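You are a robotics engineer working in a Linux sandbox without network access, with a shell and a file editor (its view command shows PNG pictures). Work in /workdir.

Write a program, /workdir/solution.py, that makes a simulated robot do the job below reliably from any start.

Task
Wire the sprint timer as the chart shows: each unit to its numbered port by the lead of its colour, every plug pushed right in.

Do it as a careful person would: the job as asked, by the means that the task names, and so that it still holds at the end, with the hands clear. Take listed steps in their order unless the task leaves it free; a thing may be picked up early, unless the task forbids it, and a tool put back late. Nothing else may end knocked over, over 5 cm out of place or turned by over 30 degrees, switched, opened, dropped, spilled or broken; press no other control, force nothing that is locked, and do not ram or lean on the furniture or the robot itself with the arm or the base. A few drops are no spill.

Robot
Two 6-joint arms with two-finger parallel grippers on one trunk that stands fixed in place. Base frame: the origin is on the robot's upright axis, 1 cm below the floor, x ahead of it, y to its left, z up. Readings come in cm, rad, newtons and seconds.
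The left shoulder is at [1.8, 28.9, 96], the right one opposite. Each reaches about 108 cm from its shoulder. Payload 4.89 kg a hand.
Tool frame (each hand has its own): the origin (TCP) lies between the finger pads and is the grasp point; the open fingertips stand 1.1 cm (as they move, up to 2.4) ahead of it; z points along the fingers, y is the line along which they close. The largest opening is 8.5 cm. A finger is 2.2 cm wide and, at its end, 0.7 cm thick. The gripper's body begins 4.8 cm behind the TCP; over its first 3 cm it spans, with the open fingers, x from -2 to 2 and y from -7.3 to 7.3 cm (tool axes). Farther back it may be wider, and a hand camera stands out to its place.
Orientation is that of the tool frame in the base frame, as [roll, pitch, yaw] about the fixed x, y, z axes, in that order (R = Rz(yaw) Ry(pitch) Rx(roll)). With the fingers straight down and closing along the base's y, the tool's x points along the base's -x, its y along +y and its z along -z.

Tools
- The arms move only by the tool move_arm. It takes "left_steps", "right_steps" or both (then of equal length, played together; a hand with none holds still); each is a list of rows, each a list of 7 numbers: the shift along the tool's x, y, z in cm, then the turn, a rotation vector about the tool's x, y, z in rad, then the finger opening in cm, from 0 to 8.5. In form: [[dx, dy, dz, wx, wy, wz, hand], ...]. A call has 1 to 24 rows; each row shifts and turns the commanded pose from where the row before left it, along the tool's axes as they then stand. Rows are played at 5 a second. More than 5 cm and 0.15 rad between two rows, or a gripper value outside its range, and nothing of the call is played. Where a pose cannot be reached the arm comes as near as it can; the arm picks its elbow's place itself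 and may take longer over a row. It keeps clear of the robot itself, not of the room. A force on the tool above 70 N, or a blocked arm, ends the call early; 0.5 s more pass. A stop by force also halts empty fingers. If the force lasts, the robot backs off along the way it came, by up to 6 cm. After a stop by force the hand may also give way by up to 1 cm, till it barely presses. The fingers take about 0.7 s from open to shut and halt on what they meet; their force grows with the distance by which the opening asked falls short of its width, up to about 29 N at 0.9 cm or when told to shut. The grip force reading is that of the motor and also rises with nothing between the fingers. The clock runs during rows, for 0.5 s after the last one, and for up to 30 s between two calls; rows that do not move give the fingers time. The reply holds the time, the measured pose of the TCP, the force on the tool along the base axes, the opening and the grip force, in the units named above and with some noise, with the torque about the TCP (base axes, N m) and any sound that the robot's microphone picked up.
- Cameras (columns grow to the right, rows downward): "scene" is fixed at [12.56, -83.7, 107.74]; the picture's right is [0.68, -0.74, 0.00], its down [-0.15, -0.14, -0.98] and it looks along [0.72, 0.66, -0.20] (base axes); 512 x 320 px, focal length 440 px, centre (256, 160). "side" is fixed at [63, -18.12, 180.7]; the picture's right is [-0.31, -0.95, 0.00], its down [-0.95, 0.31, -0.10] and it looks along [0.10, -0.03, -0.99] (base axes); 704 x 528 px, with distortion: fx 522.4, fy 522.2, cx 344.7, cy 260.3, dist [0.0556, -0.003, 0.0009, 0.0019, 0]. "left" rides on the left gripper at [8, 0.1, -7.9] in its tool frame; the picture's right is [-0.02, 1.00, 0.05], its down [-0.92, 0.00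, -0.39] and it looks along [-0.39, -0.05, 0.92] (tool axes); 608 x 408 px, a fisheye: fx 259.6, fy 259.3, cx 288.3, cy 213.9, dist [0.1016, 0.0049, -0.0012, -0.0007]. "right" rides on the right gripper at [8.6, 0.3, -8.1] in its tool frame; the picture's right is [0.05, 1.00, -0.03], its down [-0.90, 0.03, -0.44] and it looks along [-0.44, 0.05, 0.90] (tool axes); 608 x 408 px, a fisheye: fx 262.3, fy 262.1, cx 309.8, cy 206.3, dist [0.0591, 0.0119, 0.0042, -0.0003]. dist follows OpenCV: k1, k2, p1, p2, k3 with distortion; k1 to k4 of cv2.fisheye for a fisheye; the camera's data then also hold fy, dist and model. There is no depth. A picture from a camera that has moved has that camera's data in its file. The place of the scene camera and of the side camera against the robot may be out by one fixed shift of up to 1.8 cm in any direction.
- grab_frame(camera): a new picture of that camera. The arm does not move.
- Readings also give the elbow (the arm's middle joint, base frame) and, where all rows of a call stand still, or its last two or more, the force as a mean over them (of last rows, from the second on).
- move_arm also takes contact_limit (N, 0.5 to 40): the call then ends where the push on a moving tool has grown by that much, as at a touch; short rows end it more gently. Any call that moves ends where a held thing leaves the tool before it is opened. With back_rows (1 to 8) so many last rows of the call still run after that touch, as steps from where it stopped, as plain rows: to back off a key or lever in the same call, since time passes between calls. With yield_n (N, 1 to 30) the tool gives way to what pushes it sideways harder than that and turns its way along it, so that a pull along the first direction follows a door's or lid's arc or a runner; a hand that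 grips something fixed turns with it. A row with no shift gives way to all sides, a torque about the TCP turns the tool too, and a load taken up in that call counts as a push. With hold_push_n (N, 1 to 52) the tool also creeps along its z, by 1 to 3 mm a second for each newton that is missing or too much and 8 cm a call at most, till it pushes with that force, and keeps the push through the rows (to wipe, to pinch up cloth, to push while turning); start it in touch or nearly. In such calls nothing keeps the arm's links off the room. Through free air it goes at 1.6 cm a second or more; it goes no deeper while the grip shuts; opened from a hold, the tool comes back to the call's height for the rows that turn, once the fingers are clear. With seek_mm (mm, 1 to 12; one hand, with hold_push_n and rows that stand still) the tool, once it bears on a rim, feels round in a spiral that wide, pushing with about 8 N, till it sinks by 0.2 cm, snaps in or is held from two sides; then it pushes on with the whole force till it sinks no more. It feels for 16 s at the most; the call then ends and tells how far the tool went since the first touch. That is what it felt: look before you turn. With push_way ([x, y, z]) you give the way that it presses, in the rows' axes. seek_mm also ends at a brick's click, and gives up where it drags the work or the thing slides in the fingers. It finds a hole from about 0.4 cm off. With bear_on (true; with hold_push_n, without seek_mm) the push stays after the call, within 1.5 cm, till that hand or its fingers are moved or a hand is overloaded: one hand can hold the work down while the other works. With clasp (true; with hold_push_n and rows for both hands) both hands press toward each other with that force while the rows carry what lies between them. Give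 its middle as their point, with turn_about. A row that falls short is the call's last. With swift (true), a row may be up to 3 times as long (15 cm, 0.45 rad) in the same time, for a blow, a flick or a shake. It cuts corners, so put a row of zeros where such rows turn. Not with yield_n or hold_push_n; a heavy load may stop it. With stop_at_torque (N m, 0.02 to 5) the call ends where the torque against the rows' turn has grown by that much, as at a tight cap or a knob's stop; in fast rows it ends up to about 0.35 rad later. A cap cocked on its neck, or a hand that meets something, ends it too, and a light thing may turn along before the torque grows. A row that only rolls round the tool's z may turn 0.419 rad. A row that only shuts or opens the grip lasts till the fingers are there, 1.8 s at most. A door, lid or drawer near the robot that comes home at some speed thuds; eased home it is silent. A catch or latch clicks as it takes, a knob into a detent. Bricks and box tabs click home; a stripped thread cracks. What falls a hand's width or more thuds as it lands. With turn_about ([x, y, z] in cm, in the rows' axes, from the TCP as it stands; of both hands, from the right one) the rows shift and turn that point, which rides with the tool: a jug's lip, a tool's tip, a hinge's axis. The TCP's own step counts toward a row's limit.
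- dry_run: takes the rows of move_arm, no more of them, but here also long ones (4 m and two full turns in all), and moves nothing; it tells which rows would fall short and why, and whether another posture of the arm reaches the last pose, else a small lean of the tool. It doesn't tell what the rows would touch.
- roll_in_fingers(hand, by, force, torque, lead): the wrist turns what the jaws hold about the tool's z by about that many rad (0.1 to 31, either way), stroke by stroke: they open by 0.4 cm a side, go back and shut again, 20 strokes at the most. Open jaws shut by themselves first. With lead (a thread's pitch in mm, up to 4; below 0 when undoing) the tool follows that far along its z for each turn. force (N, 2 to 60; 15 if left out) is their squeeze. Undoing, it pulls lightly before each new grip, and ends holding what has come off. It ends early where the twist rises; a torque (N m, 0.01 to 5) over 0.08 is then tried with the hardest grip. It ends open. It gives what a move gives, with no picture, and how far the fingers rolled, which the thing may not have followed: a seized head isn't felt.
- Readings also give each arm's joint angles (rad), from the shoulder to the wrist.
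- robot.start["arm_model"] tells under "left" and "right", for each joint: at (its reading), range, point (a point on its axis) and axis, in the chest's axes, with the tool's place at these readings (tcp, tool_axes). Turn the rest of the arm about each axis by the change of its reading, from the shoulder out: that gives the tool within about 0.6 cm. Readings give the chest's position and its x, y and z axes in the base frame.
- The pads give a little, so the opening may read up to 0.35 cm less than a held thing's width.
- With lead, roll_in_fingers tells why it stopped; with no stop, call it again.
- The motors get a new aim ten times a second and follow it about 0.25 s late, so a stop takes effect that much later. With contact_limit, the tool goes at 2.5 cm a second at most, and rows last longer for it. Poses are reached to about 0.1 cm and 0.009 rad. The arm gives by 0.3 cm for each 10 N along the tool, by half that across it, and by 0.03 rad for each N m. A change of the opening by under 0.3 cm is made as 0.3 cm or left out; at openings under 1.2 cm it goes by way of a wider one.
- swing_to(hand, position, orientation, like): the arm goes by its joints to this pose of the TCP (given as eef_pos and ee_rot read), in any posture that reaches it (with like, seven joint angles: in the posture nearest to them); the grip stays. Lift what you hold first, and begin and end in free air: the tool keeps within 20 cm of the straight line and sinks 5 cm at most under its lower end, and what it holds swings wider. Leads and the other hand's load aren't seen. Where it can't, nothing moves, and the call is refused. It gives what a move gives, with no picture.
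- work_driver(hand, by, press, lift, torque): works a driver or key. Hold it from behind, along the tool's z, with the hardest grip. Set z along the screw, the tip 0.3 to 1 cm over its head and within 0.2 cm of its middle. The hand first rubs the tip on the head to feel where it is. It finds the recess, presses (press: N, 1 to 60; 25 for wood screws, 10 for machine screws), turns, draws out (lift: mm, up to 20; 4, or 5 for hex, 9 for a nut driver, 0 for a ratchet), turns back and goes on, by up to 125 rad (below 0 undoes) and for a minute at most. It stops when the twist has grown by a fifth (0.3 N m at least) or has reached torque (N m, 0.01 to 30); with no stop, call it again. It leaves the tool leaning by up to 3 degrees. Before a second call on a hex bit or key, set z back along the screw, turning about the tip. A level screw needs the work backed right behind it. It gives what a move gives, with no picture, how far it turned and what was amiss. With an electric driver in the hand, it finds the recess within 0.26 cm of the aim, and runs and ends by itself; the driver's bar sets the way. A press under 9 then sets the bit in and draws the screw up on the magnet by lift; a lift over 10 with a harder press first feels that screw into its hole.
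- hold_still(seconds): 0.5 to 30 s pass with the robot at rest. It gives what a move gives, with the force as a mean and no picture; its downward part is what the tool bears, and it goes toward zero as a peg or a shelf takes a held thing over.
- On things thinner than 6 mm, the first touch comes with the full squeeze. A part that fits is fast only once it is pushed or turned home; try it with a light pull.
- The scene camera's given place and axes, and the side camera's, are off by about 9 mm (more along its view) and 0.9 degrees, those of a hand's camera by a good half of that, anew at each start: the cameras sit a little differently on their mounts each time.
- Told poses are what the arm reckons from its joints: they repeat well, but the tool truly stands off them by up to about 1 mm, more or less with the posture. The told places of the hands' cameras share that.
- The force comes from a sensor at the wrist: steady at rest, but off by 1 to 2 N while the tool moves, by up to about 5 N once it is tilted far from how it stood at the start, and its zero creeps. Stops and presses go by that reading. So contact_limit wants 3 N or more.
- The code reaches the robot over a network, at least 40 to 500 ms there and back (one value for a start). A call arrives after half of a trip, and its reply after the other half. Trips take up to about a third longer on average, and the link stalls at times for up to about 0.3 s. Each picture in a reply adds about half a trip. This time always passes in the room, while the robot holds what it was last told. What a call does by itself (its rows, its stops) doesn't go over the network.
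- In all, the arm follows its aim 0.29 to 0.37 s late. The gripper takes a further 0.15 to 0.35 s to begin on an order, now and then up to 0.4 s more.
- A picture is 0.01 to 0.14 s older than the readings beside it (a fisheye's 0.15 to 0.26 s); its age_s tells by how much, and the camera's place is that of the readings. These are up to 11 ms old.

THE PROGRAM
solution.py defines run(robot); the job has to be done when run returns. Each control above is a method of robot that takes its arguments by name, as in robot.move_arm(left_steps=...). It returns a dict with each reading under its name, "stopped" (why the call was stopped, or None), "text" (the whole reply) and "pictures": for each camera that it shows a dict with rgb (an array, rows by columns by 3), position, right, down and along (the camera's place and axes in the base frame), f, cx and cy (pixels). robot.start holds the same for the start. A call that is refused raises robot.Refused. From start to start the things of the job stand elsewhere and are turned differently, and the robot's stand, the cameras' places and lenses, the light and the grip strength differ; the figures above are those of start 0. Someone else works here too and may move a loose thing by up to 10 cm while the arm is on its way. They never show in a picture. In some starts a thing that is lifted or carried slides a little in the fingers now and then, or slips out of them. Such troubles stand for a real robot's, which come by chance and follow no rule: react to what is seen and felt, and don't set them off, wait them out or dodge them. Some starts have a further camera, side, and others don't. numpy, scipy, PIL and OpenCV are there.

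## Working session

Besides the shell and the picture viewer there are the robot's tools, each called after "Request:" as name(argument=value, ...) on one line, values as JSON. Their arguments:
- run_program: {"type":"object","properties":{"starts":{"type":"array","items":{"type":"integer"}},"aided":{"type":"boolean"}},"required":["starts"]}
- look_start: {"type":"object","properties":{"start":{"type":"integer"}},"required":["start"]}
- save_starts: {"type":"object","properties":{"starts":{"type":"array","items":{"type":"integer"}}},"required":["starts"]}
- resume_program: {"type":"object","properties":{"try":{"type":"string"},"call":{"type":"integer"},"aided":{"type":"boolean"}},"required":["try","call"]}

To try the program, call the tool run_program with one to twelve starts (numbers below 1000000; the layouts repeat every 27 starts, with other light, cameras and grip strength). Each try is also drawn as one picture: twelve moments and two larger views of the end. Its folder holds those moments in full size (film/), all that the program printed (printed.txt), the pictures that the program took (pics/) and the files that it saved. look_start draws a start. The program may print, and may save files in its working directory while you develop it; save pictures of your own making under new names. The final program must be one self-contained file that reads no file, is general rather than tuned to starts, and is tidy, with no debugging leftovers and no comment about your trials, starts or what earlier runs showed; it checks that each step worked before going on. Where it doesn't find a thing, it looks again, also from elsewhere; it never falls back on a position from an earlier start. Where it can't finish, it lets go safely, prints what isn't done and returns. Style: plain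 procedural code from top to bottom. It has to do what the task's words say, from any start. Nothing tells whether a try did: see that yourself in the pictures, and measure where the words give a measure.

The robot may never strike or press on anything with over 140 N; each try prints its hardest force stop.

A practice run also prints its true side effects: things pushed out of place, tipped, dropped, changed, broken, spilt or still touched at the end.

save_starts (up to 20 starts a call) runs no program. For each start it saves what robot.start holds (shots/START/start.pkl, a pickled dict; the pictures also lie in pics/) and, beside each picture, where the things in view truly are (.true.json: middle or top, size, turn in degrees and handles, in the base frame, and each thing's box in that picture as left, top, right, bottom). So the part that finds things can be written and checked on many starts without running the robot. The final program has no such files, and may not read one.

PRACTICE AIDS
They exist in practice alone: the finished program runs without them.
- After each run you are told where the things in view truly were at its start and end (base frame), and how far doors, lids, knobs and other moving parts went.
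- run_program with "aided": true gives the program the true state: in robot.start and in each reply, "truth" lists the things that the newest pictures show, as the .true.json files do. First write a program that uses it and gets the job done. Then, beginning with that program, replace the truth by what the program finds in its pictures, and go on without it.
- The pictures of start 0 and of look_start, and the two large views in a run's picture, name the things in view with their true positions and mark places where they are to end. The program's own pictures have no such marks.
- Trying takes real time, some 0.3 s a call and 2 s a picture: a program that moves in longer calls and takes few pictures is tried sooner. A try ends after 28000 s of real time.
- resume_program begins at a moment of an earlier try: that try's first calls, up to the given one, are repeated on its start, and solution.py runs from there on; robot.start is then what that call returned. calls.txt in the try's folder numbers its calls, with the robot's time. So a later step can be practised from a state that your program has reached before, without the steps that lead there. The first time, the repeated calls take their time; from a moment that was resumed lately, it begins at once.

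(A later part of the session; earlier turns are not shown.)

```bash
cd /workdir && cat src/50_plugs.py
```

```text
# ---------------------------------------------------------------- finding the plugs

def table_colour(view):
    points = grid(np.array([-3.0, 55.0, 0.0]), -Y, -X, 110, 26)
    seen = sample(view, "clear", points) > 0.9
    return np.median(sample(view, "rgb", points)[seen] if seen.sum() > 20 else view["rgb"].reshape(-1, 3), axis=0)


def from_above(view, points):
    """Maps of a level grid of points: hue, its strength, whiteness, bare table and the detail seen."""
    seen = (sample(view, "clear", points) > 0.9) & (points[..., 0] < -0.2)
    picture, neutral = sample(view, "rgb", points), table_colour(view)
    picture = picture[tuple(ndimage.distance_transform_edt(~seen, return_indices=True)[1])]
    ground = cv2.medianBlur(picture, 61)
    grey = (ground / neutral).mean(2, keepdims=True) * neutral
    colour, ground_colour = np.array(tint(picture, grey)), np.array(tint(ground, grey))
    strength = np.minimum(np.hypot(*colour), np.hypot(*(colour - ground_colour)))
    table = cv2.morphologyEx(np.uint8(np.hypot(*ground_colour) < 0.12), cv2.MORPH_OPEN, np.ones((41, 81), np.uint8)) > 0
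    light = cv2.GaussianBlur(np.float32((picture / neutral).min(2)), (0, 0), 0.7) + 0.01
    beside = cv2.morphologyEx(light, cv2.MORPH_OPEN, cv2.getStructuringElement(cv2.MORPH_ELLIPSE, (23, 23)))
    white = np.minimum(light / (grey[..., 0] / neutral[0] + 0.01) - 0.97, light / beside - 1.08)
    sight = points - view["pose"][:3, 3]
    return {"hue": np.arctan2(colour[1], colour[0]), "strength": strength * seen, "table": seen & table,
            "white": np.maximum(white, 0) * (seen & table & (strength < 0.15)),
            "detail": seen * -sight[..., 2] / np.linalg.norm(sight, axis=2) ** 3}


def colour_strengths(top, shift):
    """For each colour a map of how strongly it shows, for a camera whose hues are shifted so."""
    named = [name for name in HUES if HUES[name] is not None]
    apart = np.abs([wrap(top["hue"] - shift - HUES[name] * DEG) for name in named])
    nearest = np.where(apart.min(0) < 30 * DEG, apart.argmin(0), -1)
    maps = {name: np.float32(top["strength"] * (nearest == index)) for index, name in enumerate(named)}
    return dict(maps, white=np.float32(top["white"]))


def make_palette(top):
    """How a camera shows the leads: the shift of its hues, and each colour's strength on a barrel."""
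    vivid = top["hue"][top["strength"] > 0.3]
    shifts = np.arange(-14, 14.1, 0.5) * DEG
    fits = [sum(np.sqrt(np.exp(-(wrap(vivid - hue * DEG - shift) / (6 * DEG)) ** 2).sum())
                for hue in HUES.values() if hue is not None) for shift in shifts]
    palette = {"shift": shifts[np.argmax(fits)]}
    for colour, strength in colour_strengths(top, palette["shift"]).items():
        palette[colour] = max(0.2, cv2.medianBlur(cv2.erode(strength, np.ones((5, 5), np.uint8)), 5).max())
    palette["white"] *= 0.6
    return palette


def colour_layers(top, palette):
    """For each colour a map of how surely its lead covers each place."""
    return {colour: np.clip(2 * strength / palette[colour] - 0.4, 0, 1)
            for colour, strength in colour_strengths(top, palette["shift"]).items()}


@functools.cache
def plug_pattern(degrees):
    """Weights that sum to one on a plug of this heading: a barrel, nothing round it, a cord behind."""
    points = grid(3.5 * (X + Y), -CELL * Y, -CELL * X, 71, 71)
    along, aside = points @ flat(degrees * DEG), np.abs(points @ flat((degrees + 90) * DEG))

    def strip(back, front, half):
        return np.clip(np.minimum(np.minimum(along - back, front - along), half - aside) / 0.15 + 0.5, 0, 1)

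    barrel, cord = strip(-BARREL_END, BARREL_END, BARREL_RADIUS), strip(-3.3, -BARREL_END, CORD_RADIUS)
    around = strip(-2.3, 2.2, 1.3) * (1 - barrel) * (1 - strip(-3.3, 0, 0.5))
    pin = strip(BARREL_END + 0.2, 3.3, 0.4)
    return np.float32(sum(weight * part / part.sum()
                          for weight, part in ((0.85, barrel), (0.15, cord), (-0.8, around), (-0.1, pin))))


def cord_behind(layer, corner, place, heading):
    """How surely the colour goes on behind a plug, farther than a pin would."""
    ways = np.array([flat(heading + turn) for turn in np.arange(-40, 41) * DEG])
    cells = (corner - place + np.arange(5.0, 8.0, 0.5)[:, None, None] * ways) / CELL
    return ndimage.map_coordinates(layer, [cells[..., 0], cells[..., 1]], order=1).max(1).mean()


def find_plugs(layer, corner):
    """The plugs in a colour's map, best first, each with its barrel's middle and its heading."""
    padded, plugs = np.pad(layer, 50), []
    for column, row, _ in peaks(cv2.GaussianBlur(layer, (0, 0), 5), 0.4, 15)[:8]:
        column, row = int(column), int(row)
        patch = padded[row:row + 101, column:column + 101]
        scores = {degrees: cv2.matchTemplate(patch, plug_pattern(degrees), cv2.TM_CCORR) for degrees in range(0, 360, 3)}
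        best = max(scores, key=lambda degrees: scores[degrees].max())
        for degrees in (best, (best + 180) % 360):
            for across, down, score in peaks(scores[degrees], 0.4, 9)[:1]:
                place = corner - CELL * ((row + down - 15) * X + (column + across - 15) * Y)
                score += 0.15 * cord_behind(layer, corner, place, degrees * DEG)
                plugs.append({"place": place, "heading": wrap(degrees * DEG), "score": float(score)})
    plugs.sort(key=lambda plug: -plug["score"])
    return [plug for index, plug in enumerate(plugs) if plug["score"] > 0.55
            and all(np.linalg.norm(plug["place"] - better["place"]) > 1.3 for better in plugs[:index])]


def scan(job, views, corner, columns, rows):
    """What the views show of a part of the table: the leads' maps and the plugs that lie there."""
    points = grid(corner, -CELL * Y, -CELL * X, columns, rows)
    tops = [from_above(view, points) for view in views]
    for view, top in zip(views, tops):
        if view["hand"] not in job["palette"]:
            job["palette"][view["hand"]] = make_palette(top)
    best = np.argmax([top["detail"] for top in tops], axis=0)
    each = [colour_layers(top, job["palette"][view["hand"]]) for view, top in zip(views, tops)]
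    layers = {colour: np.choose(best, [layer[colour] for layer in each]) for colour in HUES}
    plugs = [dict(plug, colour=colour) for colour in HUES for plug in find_plugs(layers[colour], corner)]
    for (index, colour), view in itertools.product(job["plugged"].items(), views):
        shown = on_plane(view, project(view, job["sockets"][index] - (BARREL_END + 0.5) * X), corner, Z)
        plugs = [plug for plug in plugs if plug["colour"] != colour or np.linalg.norm(plug["place"] - shown) > 2.5]
    return {"points": points, "layers": layers, "plugs": plugs, "views": views,
            "table": np.choose(best, [top["table"] for top in tops])}


def overview(job, variant=0):
    """Scan the whole table with both hands' cameras."""
    x, y, z, tilt = OVERVIEW_POSES[variant % len(OVERVIEW_POSES)]
    for hand in sorted(HANDS, key=lambda hand: job["aim"][hand][2, 3]):
        job["opening"][hand] = WIDE_OPEN
        go_near(job, hand, np.array([x, y * SIDE[hand], z]), 0, tilt)
    return scan(job, [look(job, hand) for hand in HANDS], np.array([0.0, 62.0, BARREL_RADIUS]), 1240, 400)


def close_look(job, hand, plug):
    """Scan the table round a plug from straight above it; None if the hand can't get there."""
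    park(job, OTHER[hand])
    for turn, tilt in itertools.product((0, 20, -20, 60, -60, 120, -120), (0, 15)):
        heading = plug["heading"] + turn * DEG
        pose = hand_pose(np.r_[plug["place"][:2], TRAVEL_HEIGHT] + 6 * flat(heading), heading, tilt * DEG)
        if solve_arm(job, hand, pose) is not None and travel(job, hand, pose):
            return scan(job, [look(job, hand)], plug["place"] + 12 * (X + Y), 240, 240)
    return None


def lead_points(table, colour):
    """Points all along a lead, without specks that only look like it."""
    labels = ndimage.label((table["layers"][colour] > 0.3) & table["table"] & (table["points"][..., 0] > TABLE_EDGE))[0]
    sizes = np.bincount(labels.ravel(), table["points"][..., 0].ravel() > TABLE_EDGE + 4 * (colour == "white"))
    return table["points"][(labels > 0) & (sizes[labels] > 150)][::10]


def may_fall(job, table, colour):
    """Whether a lead reaches the table's edge with no socket to hold it."""
    return colour not in job["plugged"].values() and (lead_points(table, colour)[:, 0] < TABLE_EDGE + 3).any()


def follow_cord(table, colour, start, heading, length, width):
    """Trace a cord from near a place, a cm at a time. Gives the spots where it shows, each with its distance."""
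    layer, corner = cv2.GaussianBlur(table["layers"][colour], (0, 0), 1.5), table["points"][0, 0]
    paths = (start + np.outer(np.arange(-width, width, 0.2), flat(heading + np.pi / 2)))[:, None]
    headings, gains = np.full(len(paths), heading), np.zeros((len(paths), 1))
    for _ in range(length):
        parents, turns = (each.ravel() for each in np.meshgrid(np.arange(len(paths)), np.linspace(-0.7, 0.7, 9)))
        headings = headings[parents] + turns
        ends = paths[parents, -1] + np.outer(np.cos(headings), X) + np.outer(np.sin(headings), Y)
        shown = np.tanh(2.5 * ndimage.map_coordinates(layer, (corner - ends).T[:2] / CELL, order=1))
        fresh = np.linalg.norm(paths[parents] - ends[:, None], axis=2).min(1) > 0.7
        gains = np.c_[gains[parents], shown * fresh - turns ** 2 - 0.3]
        order = np.argsort(-gains.sum(1))
        distinct = np.unique(np.round(np.c_[ends, 2 * headings][order] / 0.4), axis=0, return_index=True)[1]
        keep = order[np.sort(distinct)[:400]]
        paths, headings, gains = np.hstack([paths[parents], ends[:, None]])[keep], headings[keep], gains[keep]
    ways = np.gradient(paths[0], axis=0)
    return [{"place": paths[0, step], "heading": np.arctan2(way[1], way[0]), "colour": colour, "distance": step}
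            for step in range(np.argmax(np.cumsum(gains[0]))) for way in (ways[step], -ways[step])
            if gains[0, step] > 0.1 and paths[0, step, 0] > TABLE_EDGE + 2]


def barrel_outline(radius):
    """Points on the outline of a barrel of this radius, as it is seen from behind and above."""
    return np.array([(along, radius * np.sin(angle), radius * np.cos(angle))
                     for along, angles in ((BEVEL, np.arange(5, 70, 8)), (-BEVEL, np.arange(85, 145, 7)))
                     for angle in np.r_[angles, -angles] * DEG])


def colour_shade(job, view, colour):
    """How strongly each pixel shows a lead's colour."""
    rgb, neutral = cv2.GaussianBlur(np.float32(view["rgb"]), (0, 0), 0.6), table_colour(view)
    if HUES[colour] is None:
        return np.float32(np.maximum((rgb / neutral).min(2) - 0.3, 0))
    red, green = tint(rgb, neutral)
    palette = job["palette"][view["hand"]]
    off = wrap(np.arctan2(green, red) - HUES[colour] * DEG - palette["shift"])
    return np.float32(np.hypot(red, green) * (np.abs(off) < 0.6) / palette[colour])


def fit_barrel(job, views, poses, colour, middle, spans):
    """How a barrel is slid, raised and pitched from its pose in each view, and how well they bear that out."""
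    for view in views:
        view["shade"] = colour_shade(job, view, colour)
    for scale in (1.0, 0.2):
        trials = middle + scale * np.array(spans) * list(itertools.product(np.linspace(-1, 1, 25), repeat=3))
        turns = Rotation.from_rotvec(np.outer(-trials[:, 2], Y)).as_matrix()
        shifts = np.outer(trials[:, 0], X) + np.outer(trials[:, 1], Z)
        outlines = [barrel_outline(BARREL_RADIUS + extra) @ turns.transpose(0, 2, 1) + shifts[:, None] for extra in (-0.07, 0.07)]
        inner, outer = (np.min([sample(view, "shade", apply(pose, outline)) for view, pose in zip(views, poses)], axis=0)
                        for outline in outlines)
        support = np.tanh(4 * (inner - outer)).mean(1)
        best = np.argmax(support - 0.03 * np.log1p((trials / (0.1, 0.15, 0.07)) ** 2).sum(1))
        middle = trials[best]
    return frame(turns[best], shifts[best]), support[best]
```

```bash
cd /workdir && cat src/60_grip.py
```

```text
# ---------------------------------------------------------------- taking a plug

def plug_frame(place, heading):
    return frame(Rotation.from_rotvec(heading * Z).as_matrix(), place)


@functools.cache
def gripper_points(opening):
    parts = np.array(list(itertools.product(np.linspace(0, 1, 5), repeat=3)))
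    return np.concatenate([box[0] + parts * (box[7] - box[0]) for box in gripper_boxes(opening)])


def collides(job, pose, opening):
    """Whether the gripper would meet the timer, the units or the plugs that are in them."""
    x, y, z = apply(pose, gripper_points(opening)).T
    hits = (np.abs(y) < ROW_END + 0.5) & ((x > -0.1) & (z < ROW_HEIGHT + 0.4) | (x > 1.5) & (z < ROW_TOP))
    for index in job["plugged"]:
        hits |= (x > -4.2) & (np.abs(y - job["sockets"][index, 1]) < 1.0) & (z < SOCKET_HEIGHT + 1.0)
    return hits.any()


def grasp_pose(place, heading, tilt, lean, clearance):
    """The pose with the fingers either side of a place and their lowest corner just off the table."""
    pose = hand_pose(place, heading, tilt, lean)
    tips = apply(pose, list(itertools.product((-1.1, 1.1), (-1.35, 1.35), [FINGERTIP])))
    return shifted(pose, pose[:3, 2] * (clearance - tips[:, 2].min()) / pose[2, 2])


def clutter(table, plug):
    """The places, along and aside from a plug, where something else lies or where nothing was seen."""
    points = table["points"]
    local = apply(np.linalg.inv(plug_frame(plug["place"], plug["heading"])), points)
    along, aside = local[..., 0], np.abs(local[..., 1])
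    own = (aside < 1.05) & (along < 2.0)
    taken = np.zeros(along.shape, bool)
    for colour, layer in table["layers"].items():
        mine = own & (colour == plug["colour"])
        mine |= (aside < 0.6) & (np.abs(along - 3.1) < 1.8) & (colour in ("white", plug["colour"]))
        taken |= ndimage.binary_opening((layer > 0.5) & ~mine, np.ones((3, 3)))
    for other in table["plugs"]:
        if other is not plug and other["score"] > 0.7:
            pin = apply(np.linalg.inv(plug_frame(other["place"], other["heading"])), points)
            taken |= (np.abs(pin[..., 0] - 3.0) < 1.6) & (np.abs(pin[..., 1]) < 0.5)
            taken |= (np.abs(pin[..., 0]) < 1.8) & (np.abs(pin[..., 1]) < 1.1)
    return local[taken & (np.abs(along) < 7) & (aside < 4)][:, :2]


def socket_pose(job, index, held, gap):
    """The tool's pose that has a held plug in line with a socket, so far short of home."""
    return frame(np.eye(3), job["sockets"][index] - (BARREL_END + gap) * X) @ np.linalg.inv(held)


def held_plug(pose, place):
    """How a level plug sits in the tool once the fingers have closed on it and centred it."""
    along = unit(np.cross(Y, pose[2, :3]))
    return frame(np.array([along, Y, np.cross(along, Y)]).T, apply(np.linalg.inv(pose), place) * [1, 0, 1])


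def earlier_grips(job, thing):
    """The places along a plug or cord at which it was gripped before without leaving this spot."""
    return [offset for colour, place, offset in job["grips"]
            if colour == thing["colour"] and np.linalg.norm(place - thing["place"]) < 2.5]


def grip_options(job, table, thing, offsets):
    """Ways to grip a plug or a cord, cheapest first. A firm one is good for plugging in."""
    spots, options = clutter(table, thing), []
    allowance = 0.06 + 0.3 * max(0, job["setbacks"][thing["colour"]] - 2)
    for offset, narrow in itertools.product(offsets, (0.0, 0.8)):
        opening = GRIP_OPENING - narrow - 0.7 * (offset in OTHER_GRIPS)
        covered = ((np.abs(spots[:, 0] - offset) < 1.25) & (np.abs(spots[:, 1]) < opening / 2 + 0.85)).sum() * CELL ** 2
        across = spots[np.abs(spots[:, 1]) < 1.1, 0]
        ahead, behind = (((across > back) & (across < front)).sum() > 8 for back, front in ((offset, PIN_END), (-2.0, offset)))
        draw = 5.0 if behind and offset > BARREL_END else -4.0 * ahead
        repeats = sum(abs(offset - earlier) < 1.5 for earlier in earlier_grips(job, thing))
        base = 20 * covered + 0.5 * narrow + 0.6 * abs(offset - offsets[0]) + 2 * (offset < -2) + 6 * repeats
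        for tilt, lean, turn in itertools.product(GRIP_TILTS, GRIP_LEANS, GRIP_TURNS):
            if abs(lean) > 22 and (tilt or offset not in BARREL_GRIPS):
                continue
            firm = offset in BARREL_GRIPS and covered < allowance and 0 < tilt < 32 - 1.3 * abs(lean) - abs(turn) / 10
            options.append({"cost": base + 10 * (not firm) + abs(tilt - 12 * firm) / 16 + (lean / 12) ** 2 + abs(turn) / 4,
                            "firm": firm, "offset": offset, "opening": opening, "angles": (turn, tilt, lean), "draw": draw,
                            "clearance": max(0.0, 0.2 + 0.25 * (offset in BARREL_GRIPS and covered > 0.06) - 0.01 * abs(lean))})
    return sorted(options, key=lambda option: option["cost"])


def plan_grip(job, table, thing, hands, index=None):
    """The best way to grip a plug that is to go into a socket, or else a cord; None if there is none."""
    best, reaches = None, {}
    for option in grip_options(job, table, thing, (0.0,) if index is None else BARREL_GRIPS + OTHER_GRIPS):
        if best and best["cost"] <= option["cost"]:
            break
        turn, tilt, lean = np.array(option["angles"]) * DEG
        pose = grasp_pose(thing["place"] + option["offset"] * flat(thing["heading"]), thing["heading"] + turn,
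                          tilt, lean, option["clearance"])
        if any(collides(job, each, option["opening"]) for each in (pose, backed_off(pose))):
            continue
        for hand in hands:
            if (hand, option["angles"]) not in reaches:
                reaches[hand, option["angles"]] = solve_arm(job, hand, pose) is not None
            if reaches[hand, option["angles"]]:
                home = option["firm"] and solve_arm(job, hand, socket_pose(job, index, held_plug(pose, thing["place"]), -1.5)) is not None
                cost = option["cost"] + 11 * (option["firm"] and not home)
                if best is None or cost < best["cost"]:
                    best = dict(option, hand=hand, pose=pose, firm=home, cost=cost, thing=thing, index=index)
    return best


def hands_for(job, place):
    """Both hands, first the one on whose side a place lies."""
    return HANDS if apply(np.linalg.inv(job["to_bench"]["left"]), place)[1] > 0 else HANDS[::-1]


def backed_off(pose):
    return shifted(pose, -3 * pose[:3, 2])


def ease(job, hand, way, distance):
    """Give a taut cord some slack: move level along a way, if there is room."""
    pose = shifted(job["aim"][hand], distance * unit(way * [1, 1, 0]))
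    if not collides(job, pose, GRIP_OPENING):
        move(job, hand, pose, contact_limit=2 * PULL_LIMIT)


def let_go(job, hand, opening=GRIP_OPENING):
    """Open and rise, giving way to a cord that clings to a finger till it drops off."""
    grip(job, hand, opening)
    move(job, hand, backed_off(job["aim"][hand]), step=1.5)
    for _ in range(PATIENCE):
        if move(job, hand, within_reach(job, hand, raised(job["aim"][hand], TRAVEL_HEIGHT)), contact_limit=5):
            return
        ease(job, hand, force(job, hand) + X, 4.0)


def take(job, hand, pose, opening):
    """Come down to a pose and close. Gives the width held, or zero if the way was blocked."""
    job["opening"][hand] = opening
    if not travel(job, hand, backed_off(pose)):
        return 0.0
    settle(job, hand, backed_off(pose))
    move(job, hand, pose, step=0.4, contact_limit=6)
    return grip(job, hand, 0.0) if miss(job, hand, pose) < 1.4 else 0.0


def can_plug_from(job, index, place, heading):
    """Whether one hand could both take a plug that lay so and push it into the socket."""
    poses = [grasp_pose(place, heading, tilt * DEG, 0.0, 0.2) for tilt in GRIP_TILTS[:2]]
    return any(solve_arm(job, hand, socket_pose(job, index, held_plug(pose, place), -1.5)) is not None
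               and solve_arm(job, hand, pose) is not None for hand in HANDS for pose in poses)


def free_place(job, table, plan, held):
    """The tool's pose that lays a held plug down nearby, clear of other leads and with its cord trailing."""
    plug, socket = plan["thing"], job["sockets"][plan["index"]]
    others = np.max([layer for colour, layer in table["layers"].items() if colour != plug["colour"]], axis=0) > 0.5
    own = (table["layers"][plug["colour"]] > 0.5) & (np.linalg.norm(table["points"] - plug["place"], axis=2) > 5)
    room = ndimage.distance_transform_edt(table["table"] & ~others & ~own)[::15, ::15].ravel() * CELL
    places = table["points"][::15, ::15].reshape(-1, 3)
    trail = places - plug["place"] + 8 * flat(plug["heading"])
    headings = np.arctan2(trail[:, 1], trail[:, 0])
    zone = np.interp(places[:, 0], (TABLE_EDGE, -21, -14, -10, 0), (16, 1.5, 0, 0, 10))
    cost = (np.maximum(0, (3.5 if plan["early"] else 4.5) - room) ** 2
            + zone * (6 if may_fall(job, table, plug["colour"]) else 1)
            + 0.2 * np.abs(np.linalg.norm(places - plug["place"], axis=1) - 8)
            + 1.5 * np.abs(wrap(headings - plug["heading"])) + 2 * np.maximum(0, np.abs(headings) - 2.2)
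            + 0.05 * np.abs(places[:, 1] - socket[1]) + 2 * np.maximum(0, 10 - np.linalg.norm(trail, axis=1)))
    for other, along in itertools.product(table["plugs"], (0.0, 3.0)):
        goes_next = (other["colour"] == plug["colour"]) != plan["early"]
        if goes_next and other["score"] > 0.7 and np.linalg.norm(other["place"] - plug["place"]) > 2:
            apart = places - other["place"] - along * flat(other["heading"])
            behind = np.clip((apart * unit(trail)).sum(1), -PIN_END, np.linalg.norm(trail, axis=1))
            cost += 2 * (np.linalg.norm(apart - behind[:, None] * unit(trail), axis=1) < 2)
    for colour, place, _ in job["grips"]:
        cost += 3 * (colour == plug["colour"]) * (np.linalg.norm(places - place, axis=1) < 4)
    for index, colour in job["plugged"].items():
        cost += (colour == plug["colour"]) * np.maximum(0, np.linalg.norm(places - job["sockets"][index], axis=1) - 0.85 * CORD_LENGTH)
    for handy in (True, False):
        for best in np.argsort(cost)[:400]:
            pose = plug_frame(places[best] + 0.2 * Z, headings[best]) @ np.linalg.inv(held)
            if (not collides(job, pose, GRIP_OPENING) and solve_arm(job, plan["hand"], pose) is not None
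                    and (not handy or can_plug_from(job, plan["index"], places[best] - 3 * flat(headings[best]), headings[best]))):
                return pose
    return plan["pose"]


def draw_out(job, plan):
    """Slide the held plug lengthwise from under what lies across it."""
    hand = plan["hand"]
    for part in (1.0, 0.6):
        pose = shifted(job["aim"][hand], part * plan["draw"] * flat(plan["thing"]["heading"]) + 0.7 * Z)
        if plan["draw"] and not collides(job, pose, 2 * BARREL_RADIUS) and solve_arm(job, hand, pose) is not None:
            move(job, hand, shifted(job["aim"][hand], 0.5 * Z), pose, contact_limit=PULL_LIMIT)
            return


def set_down(job, hand, height):
    """Lower the hand to a height, as far as there is room, and let go."""
    pose = job["aim"][hand]
    while pose[2, 3] > height + 0.4 and not collides(job, shifted(pose, -0.4 * Z), GRIP_OPENING):
        pose = shifted(pose, -0.4 * Z)
    if pose is not job["aim"][hand]:
        move(job, hand, pose, contact_limit=5)
    let_go(job, hand)


def drag(job, plan, way):
    """Carry a lead along a way; if it snags, go back a little. True if it came all the way."""
    hand = plan["hand"]
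    if move(job, hand, *way, contact_limit=PULL_LIMIT + min(job["setbacks"][plan["thing"]["colour"]] / 2, PULL_LIMIT)):
        return True
    back = (plan["pose"] - job["aim"][hand])[:3, 3]
    ease(job, hand, back, min(3.0, np.linalg.norm(back[:2])))
    return False


def lay_down(job, table, plan, held):
    """Put the held plug where it can be gripped well."""
    hand, pose = plan["hand"], free_place(job, table, plan, held)
    for height in (pose[2, 3] + 2.5, CARRY_HEIGHT):
        way = way_over(job, hand, pose, height)
        if not any(collides(job, each, 2 * BARREL_RADIUS) for each in way):
            break
    drag(job, plan, way)
    set_down(job, hand, pose[2, 3])


def best_cord_grip(job, table, spots, hands, distance):
    """The plan for the best grip on a cord, near a distance along it; None if there is none."""
    best = None
    for spot in sorted(spots, key=lambda spot: abs(spot["distance"] - distance)):
        extra = 0.6 * abs(spot["distance"] - distance)
        if best and best["cost"] < extra + 10:
            break
        plan = plan_grip(job, table, spot, hands or hands_for(job, spot["place"]))
        if plan:
            plan["cost"] += extra + abs(spot["heading"])
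            best = plan if best is None or plan["cost"] < best["cost"] else best
    return best


def pull_cord(job, table, colour, plug):
    """Bring out by its cord a plug that can't be gripped, or else one that is hidden or hangs off the table."""
    anchors = [job["sockets"][index] * Y + BARREL_RADIUS * Z for index, name in job["plugged"].items() if name == colour]
    spots = []
    if plug:
        spots = follow_cord(table, colour, plug["place"] + SLEEVE_END * flat(plug["heading"]), plug["heading"] + np.pi, 22, 0.3)
    elif anchors:
        spots = [spot for spot in follow_cord(table, colour, anchors[0] - 2 * X, np.pi, 54, 3.0) if spot["distance"] > 15]
    plan = best_cord_grip(job, table, spots, None, 3 if plug else 48)
    if plan is None:
        return False
    hand, spot = plan["hand"], plan["thing"]
    job["grips"].append((colour, spot["place"], 0.0))
    near = close_look(job, hand, spot)
    if near:
        spots = follow_cord(near, colour, spot["place"] - 3 * flat(spot["heading"]), spot["heading"], 7, 1.2)
        plan = best_cord_grip(job, near, spots, [hand], 3) or plan
    if take(job, hand, plan["pose"], plan["opening"]) > 0.1:
        start = plan["pose"][:3, 3]
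        if plug:
            end = start + 9 * unit(spot["place"] - plug["place"])
            end[0] = np.clip(end[0], TABLE_EDGE + 6, -14 - spot["distance"] / 2)
            places = [start + Z, end + Z]
        else:
            side = np.sign(anchors[0][1]) * (-1) ** (job["setbacks"][colour] // 2)
            out = anchors[0] + np.interp(spot["distance"], (25, 40), (-6, -14)) * X
            places = [start + 4 * Z, out + 25 * Z, out + [-3.0, 20 * side, CARRY_HEIGHT]]
        for place in places:
            drag(job, plan, [within_reach(job, hand, frame(plan["pose"][:3, :3], place))])
    set_down(job, hand, plan["pose"][2, 3] + 0.5)
    return True
```

```bash
cd /workdir && cat src/70_wire.py; diff -r old/src015 src
```

```text
# ---------------------------------------------------------------- plugging in

def holds_barrel(job, hand):
    return 1.2 < reading(job, hand, "grip_width") < 1.6


def see_held(job, plan, held):
    """Look at the held plug over and before its socket. Gives how it sits in the fingers, or None."""
    hand, colour, views = plan["hand"], plan["thing"]["colour"], []
    pose = socket_pose(job, plan["index"], held, 5.5)
    for way in (way_over(job, hand, raised(pose, CARRY_HEIGHT + 2), CARRY_HEIGHT, lateness=2), [pose]):
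        if not (drag(job, plan, way) and holds_barrel(job, hand)):
            return None
        views.append(look(job, hand))
    for middle, spans, least in (((0.0, 0.3, 0.0), (1.2, 1.0, 0.4), 0.72), ((0.0, 0.0, 0.0), (1.2, 0.0, 0.0), 0.35)):
        slip, support = fit_barrel(job, views, [view["tool"] @ held for view in views], colour, middle, spans)
        if support > least:
            pose = socket_pose(job, plan["index"], held @ slip, 1.2)
            return None if collides(job, pose, 2 * BARREL_RADIUS) or solve_arm(job, hand, pose) is None else held @ slip
    return None


def enter(job, hand, home):
    """Put the pin into the socket's mouth, feeling round if it meets the rim. False if it was drawn back."""
    move(job, hand, shifted(home, -3.7 * X), step=0.5)
    settle(job, hand, shifted(home, -3.7 * X))
    if not move(job, hand, shifted(home, -2.2 * X), step=0.12, contact_limit=6):
        touch = measured(job, hand)
        move(job, hand, *[job["aim"][hand]] * 3, hold_push_n=20, seek_mm=7, push_way=touch[0, :3].tolist())
        if holds_barrel(job, hand) and measured(job, hand)[0, 3] < min(touch[0, 3] + 0.6, home[0, 3] - 2.0):
            move(job, hand, shifted(job["aim"][hand], -2 * X), step=0.5)
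            return False
    return True


def push_home(job, hand, depth):
    """Push the tool on to a depth, and past it while the arm gives, till the plug snaps in."""
    start, snaps, push = job["aim"][hand], job["snaps"], 0.0
    for beyond in np.arange(-0.3, 2.5, 0.3):
        if not move(job, hand, shifted(start, max(0.0, depth + beyond - start[0, 3]) * X), step=0.25, pressing=True):
            return
        push = max(0.0, -force(job, hand)[0])
        if job["snaps"] > snaps or push > PUSH_LIMIT or measured(job, hand)[0, 3] > depth + 0.35:
            break
    move(job, hand, shifted(job["aim"][hand], -ARM_GIVE * push * X), pressing=True)


def socket_gap(job, hand, index):
    """How far the plug in a socket stands short of home, as the camera sees it; None if there is none."""
    park(job, OTHER[hand])
    job["opening"][hand] = WIDE_OPEN
    for back, tilt in ((3.0, 20), (1.0, 10)):
        go_near(job, hand, job["sockets"][index] * Y + [-back, 0.0, CARRY_HEIGHT + 1], 0, tilt)
        home = plug_frame(job["sockets"][index] - BARREL_END * X, 0.0)
        slip, support = fit_barrel(job, [look(job, hand)], [home], job["plugged"][index], (-1.2, 0.0, 0.0), (1.6, 0.05, 0.01))
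        if support > 0.62:
            return -slip[0, 3]
    return None


def seating_grip(job, index, offset):
    """The hand that grips the plug in a socket at a place along it, and its pose with the plug at home."""
    socket = job["sockets"][index]
    drop = (socket[2] - BARREL_RADIUS) * Z
    grips = [(hand, shifted(grasp_pose(socket + (offset - BARREL_END) * X - drop, 0.0, tilt * DEG, 0.0, 0.0), drop))
             for tilt in GRIP_TILTS[:3] for hand in hands_for(job, socket)]
    return next((each for each in grips if solve_arm(job, each[0], shifted(each[1], 1.5 * X)) is not None), grips[0])


def seat(job, index):
    """Look at the plug in a socket; if it isn't home, grip it anew and push it in."""
    gap = socket_gap(job, seating_grip(job, index, 0.0)[0], index)
    for offset in SEATING_GRIPS:
        if gap is None or gap < HOME_GAP and index in job["home"]:
            break
        (hand, home), snaps = seating_grip(job, index, offset), job["snaps"]
        if take(job, hand, shifted(home, -max(gap, 0.0) * X), GRIP_OPENING) > 0.2:
            push_home(job, hand, home[0, 3] + 0.3)
        let_go(job, hand)
        job["home"] = job["home"] | {index} if job["snaps"] > snaps else job["home"] - {index}
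        gap = socket_gap(job, hand, index)
    job["home"] = job["home"] | {index} if gap is not None and gap < HOME_GAP else job["home"] - {index}
    if gap is None:
        del job["plugged"][index]


def plug_in(job, plan, held):
    """Carry the held plug to its socket, push it in and let go. False if it didn't get in."""
    hand, index = plan["hand"], plan["index"]
    for _ in range(2):
        seen = see_held(job, plan, held)
        if seen is None:
            return False
        home, snaps = socket_pose(job, index, seen, 0.0), job["snaps"]
        if enter(job, hand, home):
            if job["snaps"] == snaps and holds_barrel(job, hand):
                push_home(job, hand, home[0, 3])
            let_go(job, hand)
            job["plugged"][index] = plan["thing"]["colour"]
            if job["snaps"] > snaps:
                job["home"].add(index)
            else:
                seat(job, index)
            return True
    return False


def wire_one(job, table, plan):
    """Look at a plug from close by, then plug it in or lay it where it can be gripped better."""
    hand, plug, early = plan["hand"], plan["thing"], plan.get("early", False)
    near = close_look(job, hand, plug)
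    seen = [each for each in (near["plugs"] if near else [])
            if each["colour"] == plug["colour"] and each["score"] > 0.65 and np.linalg.norm(each["place"] - plug["place"]) < 3.5]
    seen.sort(key=lambda each: np.linalg.norm(each["place"] - plug["place"]) - 5 * each["score"])
    plan = plan_grip(job, near, seen[0], [hand], plan["index"]) if seen else None
    if plan is None:
        job["grips"] += [(plug["colour"], plug["place"], offset) for offset in BARREL_GRIPS]
        return
    job["grips"].append((plug["colour"], plug["place"], plan["offset"]))
    if take(job, hand, plan["pose"], plan["opening"]) < 0.2:
        let_go(job, hand, plan["opening"])
        return
    held = held_plug(measured(job, hand), plan["thing"]["place"])
    draw_out(job, plan)
    if not early and plan["firm"] and holds_barrel(job, hand) and plug_in(job, plan, held):
        return
    if reading(job, hand, "grip_width") > 0.2:
        lay_down(job, table, dict(plan, early=early), held)
    else:
        let_go(job, hand)


# ---------------------------------------------------------------- the order of the work

def free_plugs(job, table, colour):
    count = 2 - list(job["plugged"].values()).count(colour)
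    return [plug for plug in table["plugs"] if plug["colour"] == colour][:count]


def hangs_over(job, table, colour):
    """Whether a loose lead has a plug hanging off the table, so that it can't wait."""
    return may_fall(job, table, colour) and sum(plug["score"] > 0.7 for plug in free_plugs(job, table, colour)) < 2


def finished_loop(sockets):
    """Points along which a lead will about lie on the table once it joins these two sockets."""
    ends = sockets * Y - 4 * X
    tip = ends.mean(0) - X * np.sqrt(max(1.0, CORD_LENGTH ** 2 - np.ptp(ends[:, 1]) ** 2)) / 2
    return np.concatenate([np.linspace(end, tip, 20) for end in ends])


def next_lead(job, table, wiring, colours):
    """The lead to begin with so that the least is buried under finished leads or dragged along."""
    cords = {colour: lead_points(table, colour) for colour in colours}
    loops = {colour: finished_loop(job["sockets"][wiring[colour]]) for colour in colours}
    harm = {}
    for first, later in itertools.permutations(colours, 2):
        harm[first, later] = sum(np.exp(-cdist([plug["place"]], loops[first]).min() ** 2 / 25) * np.interp(plug["place"][0], (-12, -3), (1, 4))
                                 for plug in free_plugs(job, table, later))
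        harm[first, later] += sum((cdist([plug["place"]], cords[later]) < 2).any() for plug in free_plugs(job, table, first))
        harm[first, later] += np.interp(cords[later][:, 0].min(initial=0.0) - TABLE_EDGE, (2, 6), (4, 0))
        if (cdist(cords[first], cords[later]) < 0.8).any():
            harm[first, later] += np.linalg.norm(cords[first].mean(0) - loops[first].mean(0)) / 4
        if (cdist(loops[first], cords[later]) < 2).any():
            harm[first, later] += np.linalg.norm(cords[later].mean(0) - loops[later].mean(0)) / 12
    return min(itertools.permutations(colours), key=lambda order: sum(harm[pair] for pair in itertools.combinations(order, 2)))[0]


def shuts_in(job, index, plug):
    """Whether a plug in this socket would stand over a lying plug."""
    x, y, _ = plug["place"] + flat(plug["heading"]) - job["sockets"][index]
    return x > -7.5 and abs(y) < 4.5


def clear_way(job, table, wiring, plan):
    """The plan to move away another lead's plug that this plan would shut in; else the plan itself."""
    for other in [name for name in wiring if name != plan["thing"]["colour"] and job["setbacks"][name] < 3]:
        for plug in sorted(free_plugs(job, table, other), key=lambda plug: -plug["place"][0]):
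            if plan["firm"] and plug["score"] > 0.8 and shuts_in(job, plan["index"], plug):
                early = plan_grip(job, table, plug, hands_for(job, plug["place"]), wiring[other][1])
                if early:
                    return dict(early, early=True)
    return plan


def choose_plug(job, table, colour, pair):
    """The plan for the plug of this lead that goes next, and into which socket; None if none can be gripped."""
    free = sorted(index for index in pair if index not in job["plugged"])
    plugs = free_plugs(job, table, colour)
    plugs.sort(key=lambda plug, left=sum(flat(each["heading"] + np.pi / 2) for each in plugs): plug["place"] @ left)
    plans = []
    for (side, plug), (end, index) in itertools.product(enumerate(plugs), enumerate(free)):
        plan = len(earlier_grips(job, plug)) < 4 and plan_grip(job, table, plug, hands_for(job, (plug["place"] + job["sockets"][index]) / 2), index)
        if plan and plan["cost"] < 30 + 4 * job["setbacks"][colour]:
            far_out = np.mean([each["place"][0] for each in plugs]) < 0.4 * TABLE_EDGE
            shut_in = any(shuts_in(job, index, each) for each in plugs if each is not plug)
            plan["cost"] += 3 * (side != end) + 5 * ((index == pair[0]) != far_out) + 6 * shut_in + 8 * bool(plan["draw"])
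            plan["cost"] -= 30 * min(plug["score"], 0.85) + 8 * max(0.0, plug["place"][0] + 7.5)
            plans.append(plan)
    return min(plans, key=lambda plan: plan["cost"], default=None)


def wire_leads(job, wiring):
    """Work on one lead after the other; a stubborn one is put off, and given up in the end."""
    colour = None
    while True:
        rounds = {name: job["setbacks"][name] // PATIENCE for name, pair in wiring.items() if not set(pair) <= set(job["plugged"])}
        if not rounds or min(rounds.values()) >= ROUNDS:
            return
        due = [name for name in rounds if rounds[name] == min(rounds.values())]
        table = overview(job, 0)
        due = [name for name in due if hangs_over(job, table, name)] or due
        if colour not in due:
            colour = next_lead(job, table, wiring, due)
        for variant in (1, 2):
            if not free_plugs(job, table, colour):
                table = overview(job, variant)
        count = len(job["plugged"])
        plan = choose_plug(job, table, colour, wiring[colour])
        if plan:
            plan = clear_way(job, table, wiring, plan)
            wire_one(job, table, plan)
            job["setbacks"][plan["thing"]["colour"]] += len(job["plugged"]) == count
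        else:
            stuck = [plug for plug in free_plugs(job, table, colour) if plug["score"] > 0.7]
            job["setbacks"][colour] += 1 if pull_cord(job, table, colour, stuck[0] if stuck else None) else 3


def wire_timer(job):
    """Do the job. Gives what is left undone."""
    job["sockets"], views = survey(job)
    if job["sockets"] is None:
        return ["everything, as the row of sockets was not found"]
    wiring = read_chart(job, views, job["sockets"])
    if wiring is None:
        return ["everything, as the chart could not be read"]
    for _ in range(ROUNDS):
        wire_leads(job, wiring)
        plugged = sorted(job["plugged"])
        for index in plugged:
            seat(job, index)
        if job["home"] == set(plugged):
            break
    return [f"the {colour} lead at its {end}" for colour, pair in wiring.items()
            for end, index in zip(("unit", "port"), pair) if index not in job["home"]]


def run(robot):
    job = begin(robot)
    try:
        undone = wire_timer(job)
    except robot.Refused as refusal:
        undone = [f"{2 * LEADS - len(job['home'])} plugs, as the robot refused a call: {refusal}"]
    print("Not done: " + "; ".join(undone) if undone else "All plugs are home.")
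    for hand in HANDS:
        if job["opening"][hand] < GRIP_OPENING:
            set_down(job, hand, FINGERTIP + 1)
        park(job, hand)
diff -r old/src015/60_grip.py src/60_grip.py
132c132
<         if move(job, hand, raised(job["aim"][hand], TRAVEL_HEIGHT), contact_limit=5):
---
>         if move(job, hand, within_reach(job, hand, raised(job["aim"][hand], TRAVEL_HEIGHT)), contact_limit=5):
268c268,269
<             places = [start + 4 * Z, anchors[0] + [-6.0, 0.0, 25.0], anchors[0] + [-9.0, 20 * side, CARRY_HEIGHT]]
---
>             out = anchors[0] + np.interp(spot["distance"], (25, 40), (-6, -14)) * X
>             places = [start + 4 * Z, out + 25 * Z, out + [-3.0, 20 * side, CARRY_HEIGHT]]
```

```bash
cd /workdir && cp -r src old/src016pre && cat dev/ed.py && awk 'length>120{print FILENAME":"FNR": "length}' src/*.py && cat dev/debug.py && ls dev && ls
```

```text
def sub(p,*pairs):
    p='/workdir/'+p; s=open(p).read()
    for a,b in pairs:
        if isinstance(a,tuple):
            i=s.index(a[0]); j=s.index(a[1],i) if a[1] else len(s); s=s[:i]+b+s[j:]
        else:
            assert s.count(a)==1,(p,a,s.count(a)); s=s.replace(a,b)
    open(p,'w').write(s)
src/30_survey.py:168: 127
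src/40_chart.py:101: 121
src/50_plugs.py:87: 121
src/50_plugs.py:197: 130
src/50_plugs.py:198: 121
src/60_grip.py:75: 127
src/60_grip.py:83: 123
src/60_grip.py:84: 123
src/60_grip.py:85: 128
src/60_grip.py:104: 138
src/60_grip.py:178: 135
src/60_grip.py:183: 131
src/60_grip.py:245: 121
src/60_grip.py:248: 128
src/60_grip.py:250: 122
src/70_wire.py:57: 126
src/70_wire.py:115: 129
src/70_wire.py:160: 143
src/70_wire.py:162: 125
src/70_wire.py:168: 130
src/70_wire.py:195: 148
src/70_wire.py:199: 122
src/70_wire.py:209: 131

import pickle, builtins, sys, time
DBG = {"n": 0}
LOG = open("log.txt", "w", buffering=1)
def log(*a): builtins.print(*a, file=LOG)
np.set_printoptions(precision=3, suppress=True, linewidth=200)
def spy(after=None, before=None):
    def put(name):
        f = globals()[name]
        def g(*a, **k):
            if before: before(*a, **k)
            r = f(*a, **k)
            if after: after(r, *a, **k)
            return r
        globals()[name] = g
    return put
_look = look
def look(job, hand):
    rb = job["robot"]
    class Spy:
        def __getattr__(self, k): return getattr(rb, k)
        def grab_frame(self, **kw):
            r = rb.grab_frame(**kw); DBG["truth"] = r.get("truth"); return r
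    job["robot"] = Spy()
    try: v = _look(job, hand)
    finally: job["robot"] = rb
    v["to_bench"] = job["to_bench"][hand].copy(); v["truth"] = DBG["truth"]
    v["by"] = sys._getframe(1).f_code.co_name
    DBG["n"] += 1; v["id"] = DBG["n"]; v["clock"] = job["reply"]["clock"]
    d = {k: x for k, x in v.items() if k in ("f","fy","cx","cy","dist","hand","told","pose","tool","opening","id","clock","to_bench","truth","by")}
    d["job"] = {k: x for k, x in job.items() if k not in ("robot", "reply")}
    d["png"] = cv2.imencode(".png", v["rgb"])[1]
    pickle.dump(d, open(f"v{DBG['n']:03d}.pkl", "wb"))
    log("   look", v["id"], hand, v["by"], v["clock"])
    return v
def brief(job, hand):
    r = job["reply"]; m = measured(job, hand)
    ex = [l for l in r['text'].split('\n') if not l.startswith(('left_', 'right_', 'chest', 'clock', 'stopped')) and 'allow a turn' not in l]
    return f"t={r['clock']} p={np.round(m[:3,3],2).tolist()} a={np.round(hand_angles(m)/DEG,1).tolist()} F={np.round(force(job,hand),1).tolist()} w={r[hand+'_grip_width']} g={r[hand+'_grip_force']} {(r['stopped'] or '')[25:130]} {ex or ''}"
spy(lambda ok, job, hand, *goals, **kw: log("   mv", hand[0], "ok" if ok else "NO", sys._getframe(2).f_code.co_name, kw.get("contact_limit", ""), f"miss={miss(job,hand,goals[-1]):.2f}", brief(job, hand)))("move")
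def pl(p): return f"{p['colour']}({p['place'][0]:.0f},{p['place'][1]:.0f},{p['heading']/DEG:.0f})s{p.get('score',0):.2f}"
def plan_text(plan): return plan and f"{pl(plan['thing'])}>{plan['index']} {plan['hand'][0]} {'FIRM' if plan['firm'] else 'shift'} c{plan['cost']:.0f} o{plan['offset']} {plan['angles']} d{plan['draw']:.0f}".replace(", ", ",")
def after_plan(plan, job, table, thing, hands, index=None):
    if len(hands) == 1 and index is not None: log("PLAN", plan_text(plan) or pl(thing) + " none")
spy(after_plan)("plan_grip")
spy(lambda plan, job, table, colour, pair: log("CHOICE", plan_text(plan) or colour + " none", "|", " ".join(pl(p) for p in table["plugs"])))("choose_plug")
spy(lambda plan, *a: plan.get("early") and log("CHOICE", plan_text(plan), "|\nEARLY"))("clear_way")
spy(lambda plan, *a: log("CORD", plan_text(plan)))("best_cord_grip")
spy(lambda pose, *a: log("LAY", f"({pose[0,3]:.0f},{pose[1,3]:.0f},{hand_angles(pose)[0]/DEG:.0f})"))("free_place")
spy(lambda w, *a: log("TAKE", f"w{w:.2f}"))("take")
spy(lambda r, job, views, *a: log("FIT" if len(views) > 1 else "GAP", f"{r[0][0,3]:.2f},{r[0][2,3]:.2f},{np.arcsin(r[0][2,0])/DEG:.0f},s{r[1]:.2f}"))("fit_barrel")
spy(before=lambda job, plan, held: job.update(held=(plan["thing"]["colour"], held, plan["index"])))("see_held")
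spy(before=lambda job, hand, index: job.update(checked=index))("socket_gap")
spy(lambda w, job, *a: (job.update(wiring=w), log("WIRING", w)))("read_chart")
spy(lambda r, job: log("END", r, job["setbacks"], job["reply"]["clock"], f"cpu {time.process_time():.0f}"))("wire_timer")
cam.py
debug.py
e1.py
e10.py
e11.py
e2.py
e3.py
e4.py
e5.py
e6.py
e7.py
e8.py
e9.py
ed.py
fixcal.py
ih.py
lg.py
lib0.py
mont.py
off.py
ov.py
seg.py
stats_.py
sv.py
t1.py
t10.py
t11.py
t12.py
t13.py
t14.py
t15.py
t16.py
t2.py
t3.py
t4.py
t5.py
t6.py
t7.py
t8.py
t9.py
t_ba.py
t_grip.py
t_rough.py
build.sh
dev
old
pics
runs
shots
solution.py
src
start0
```

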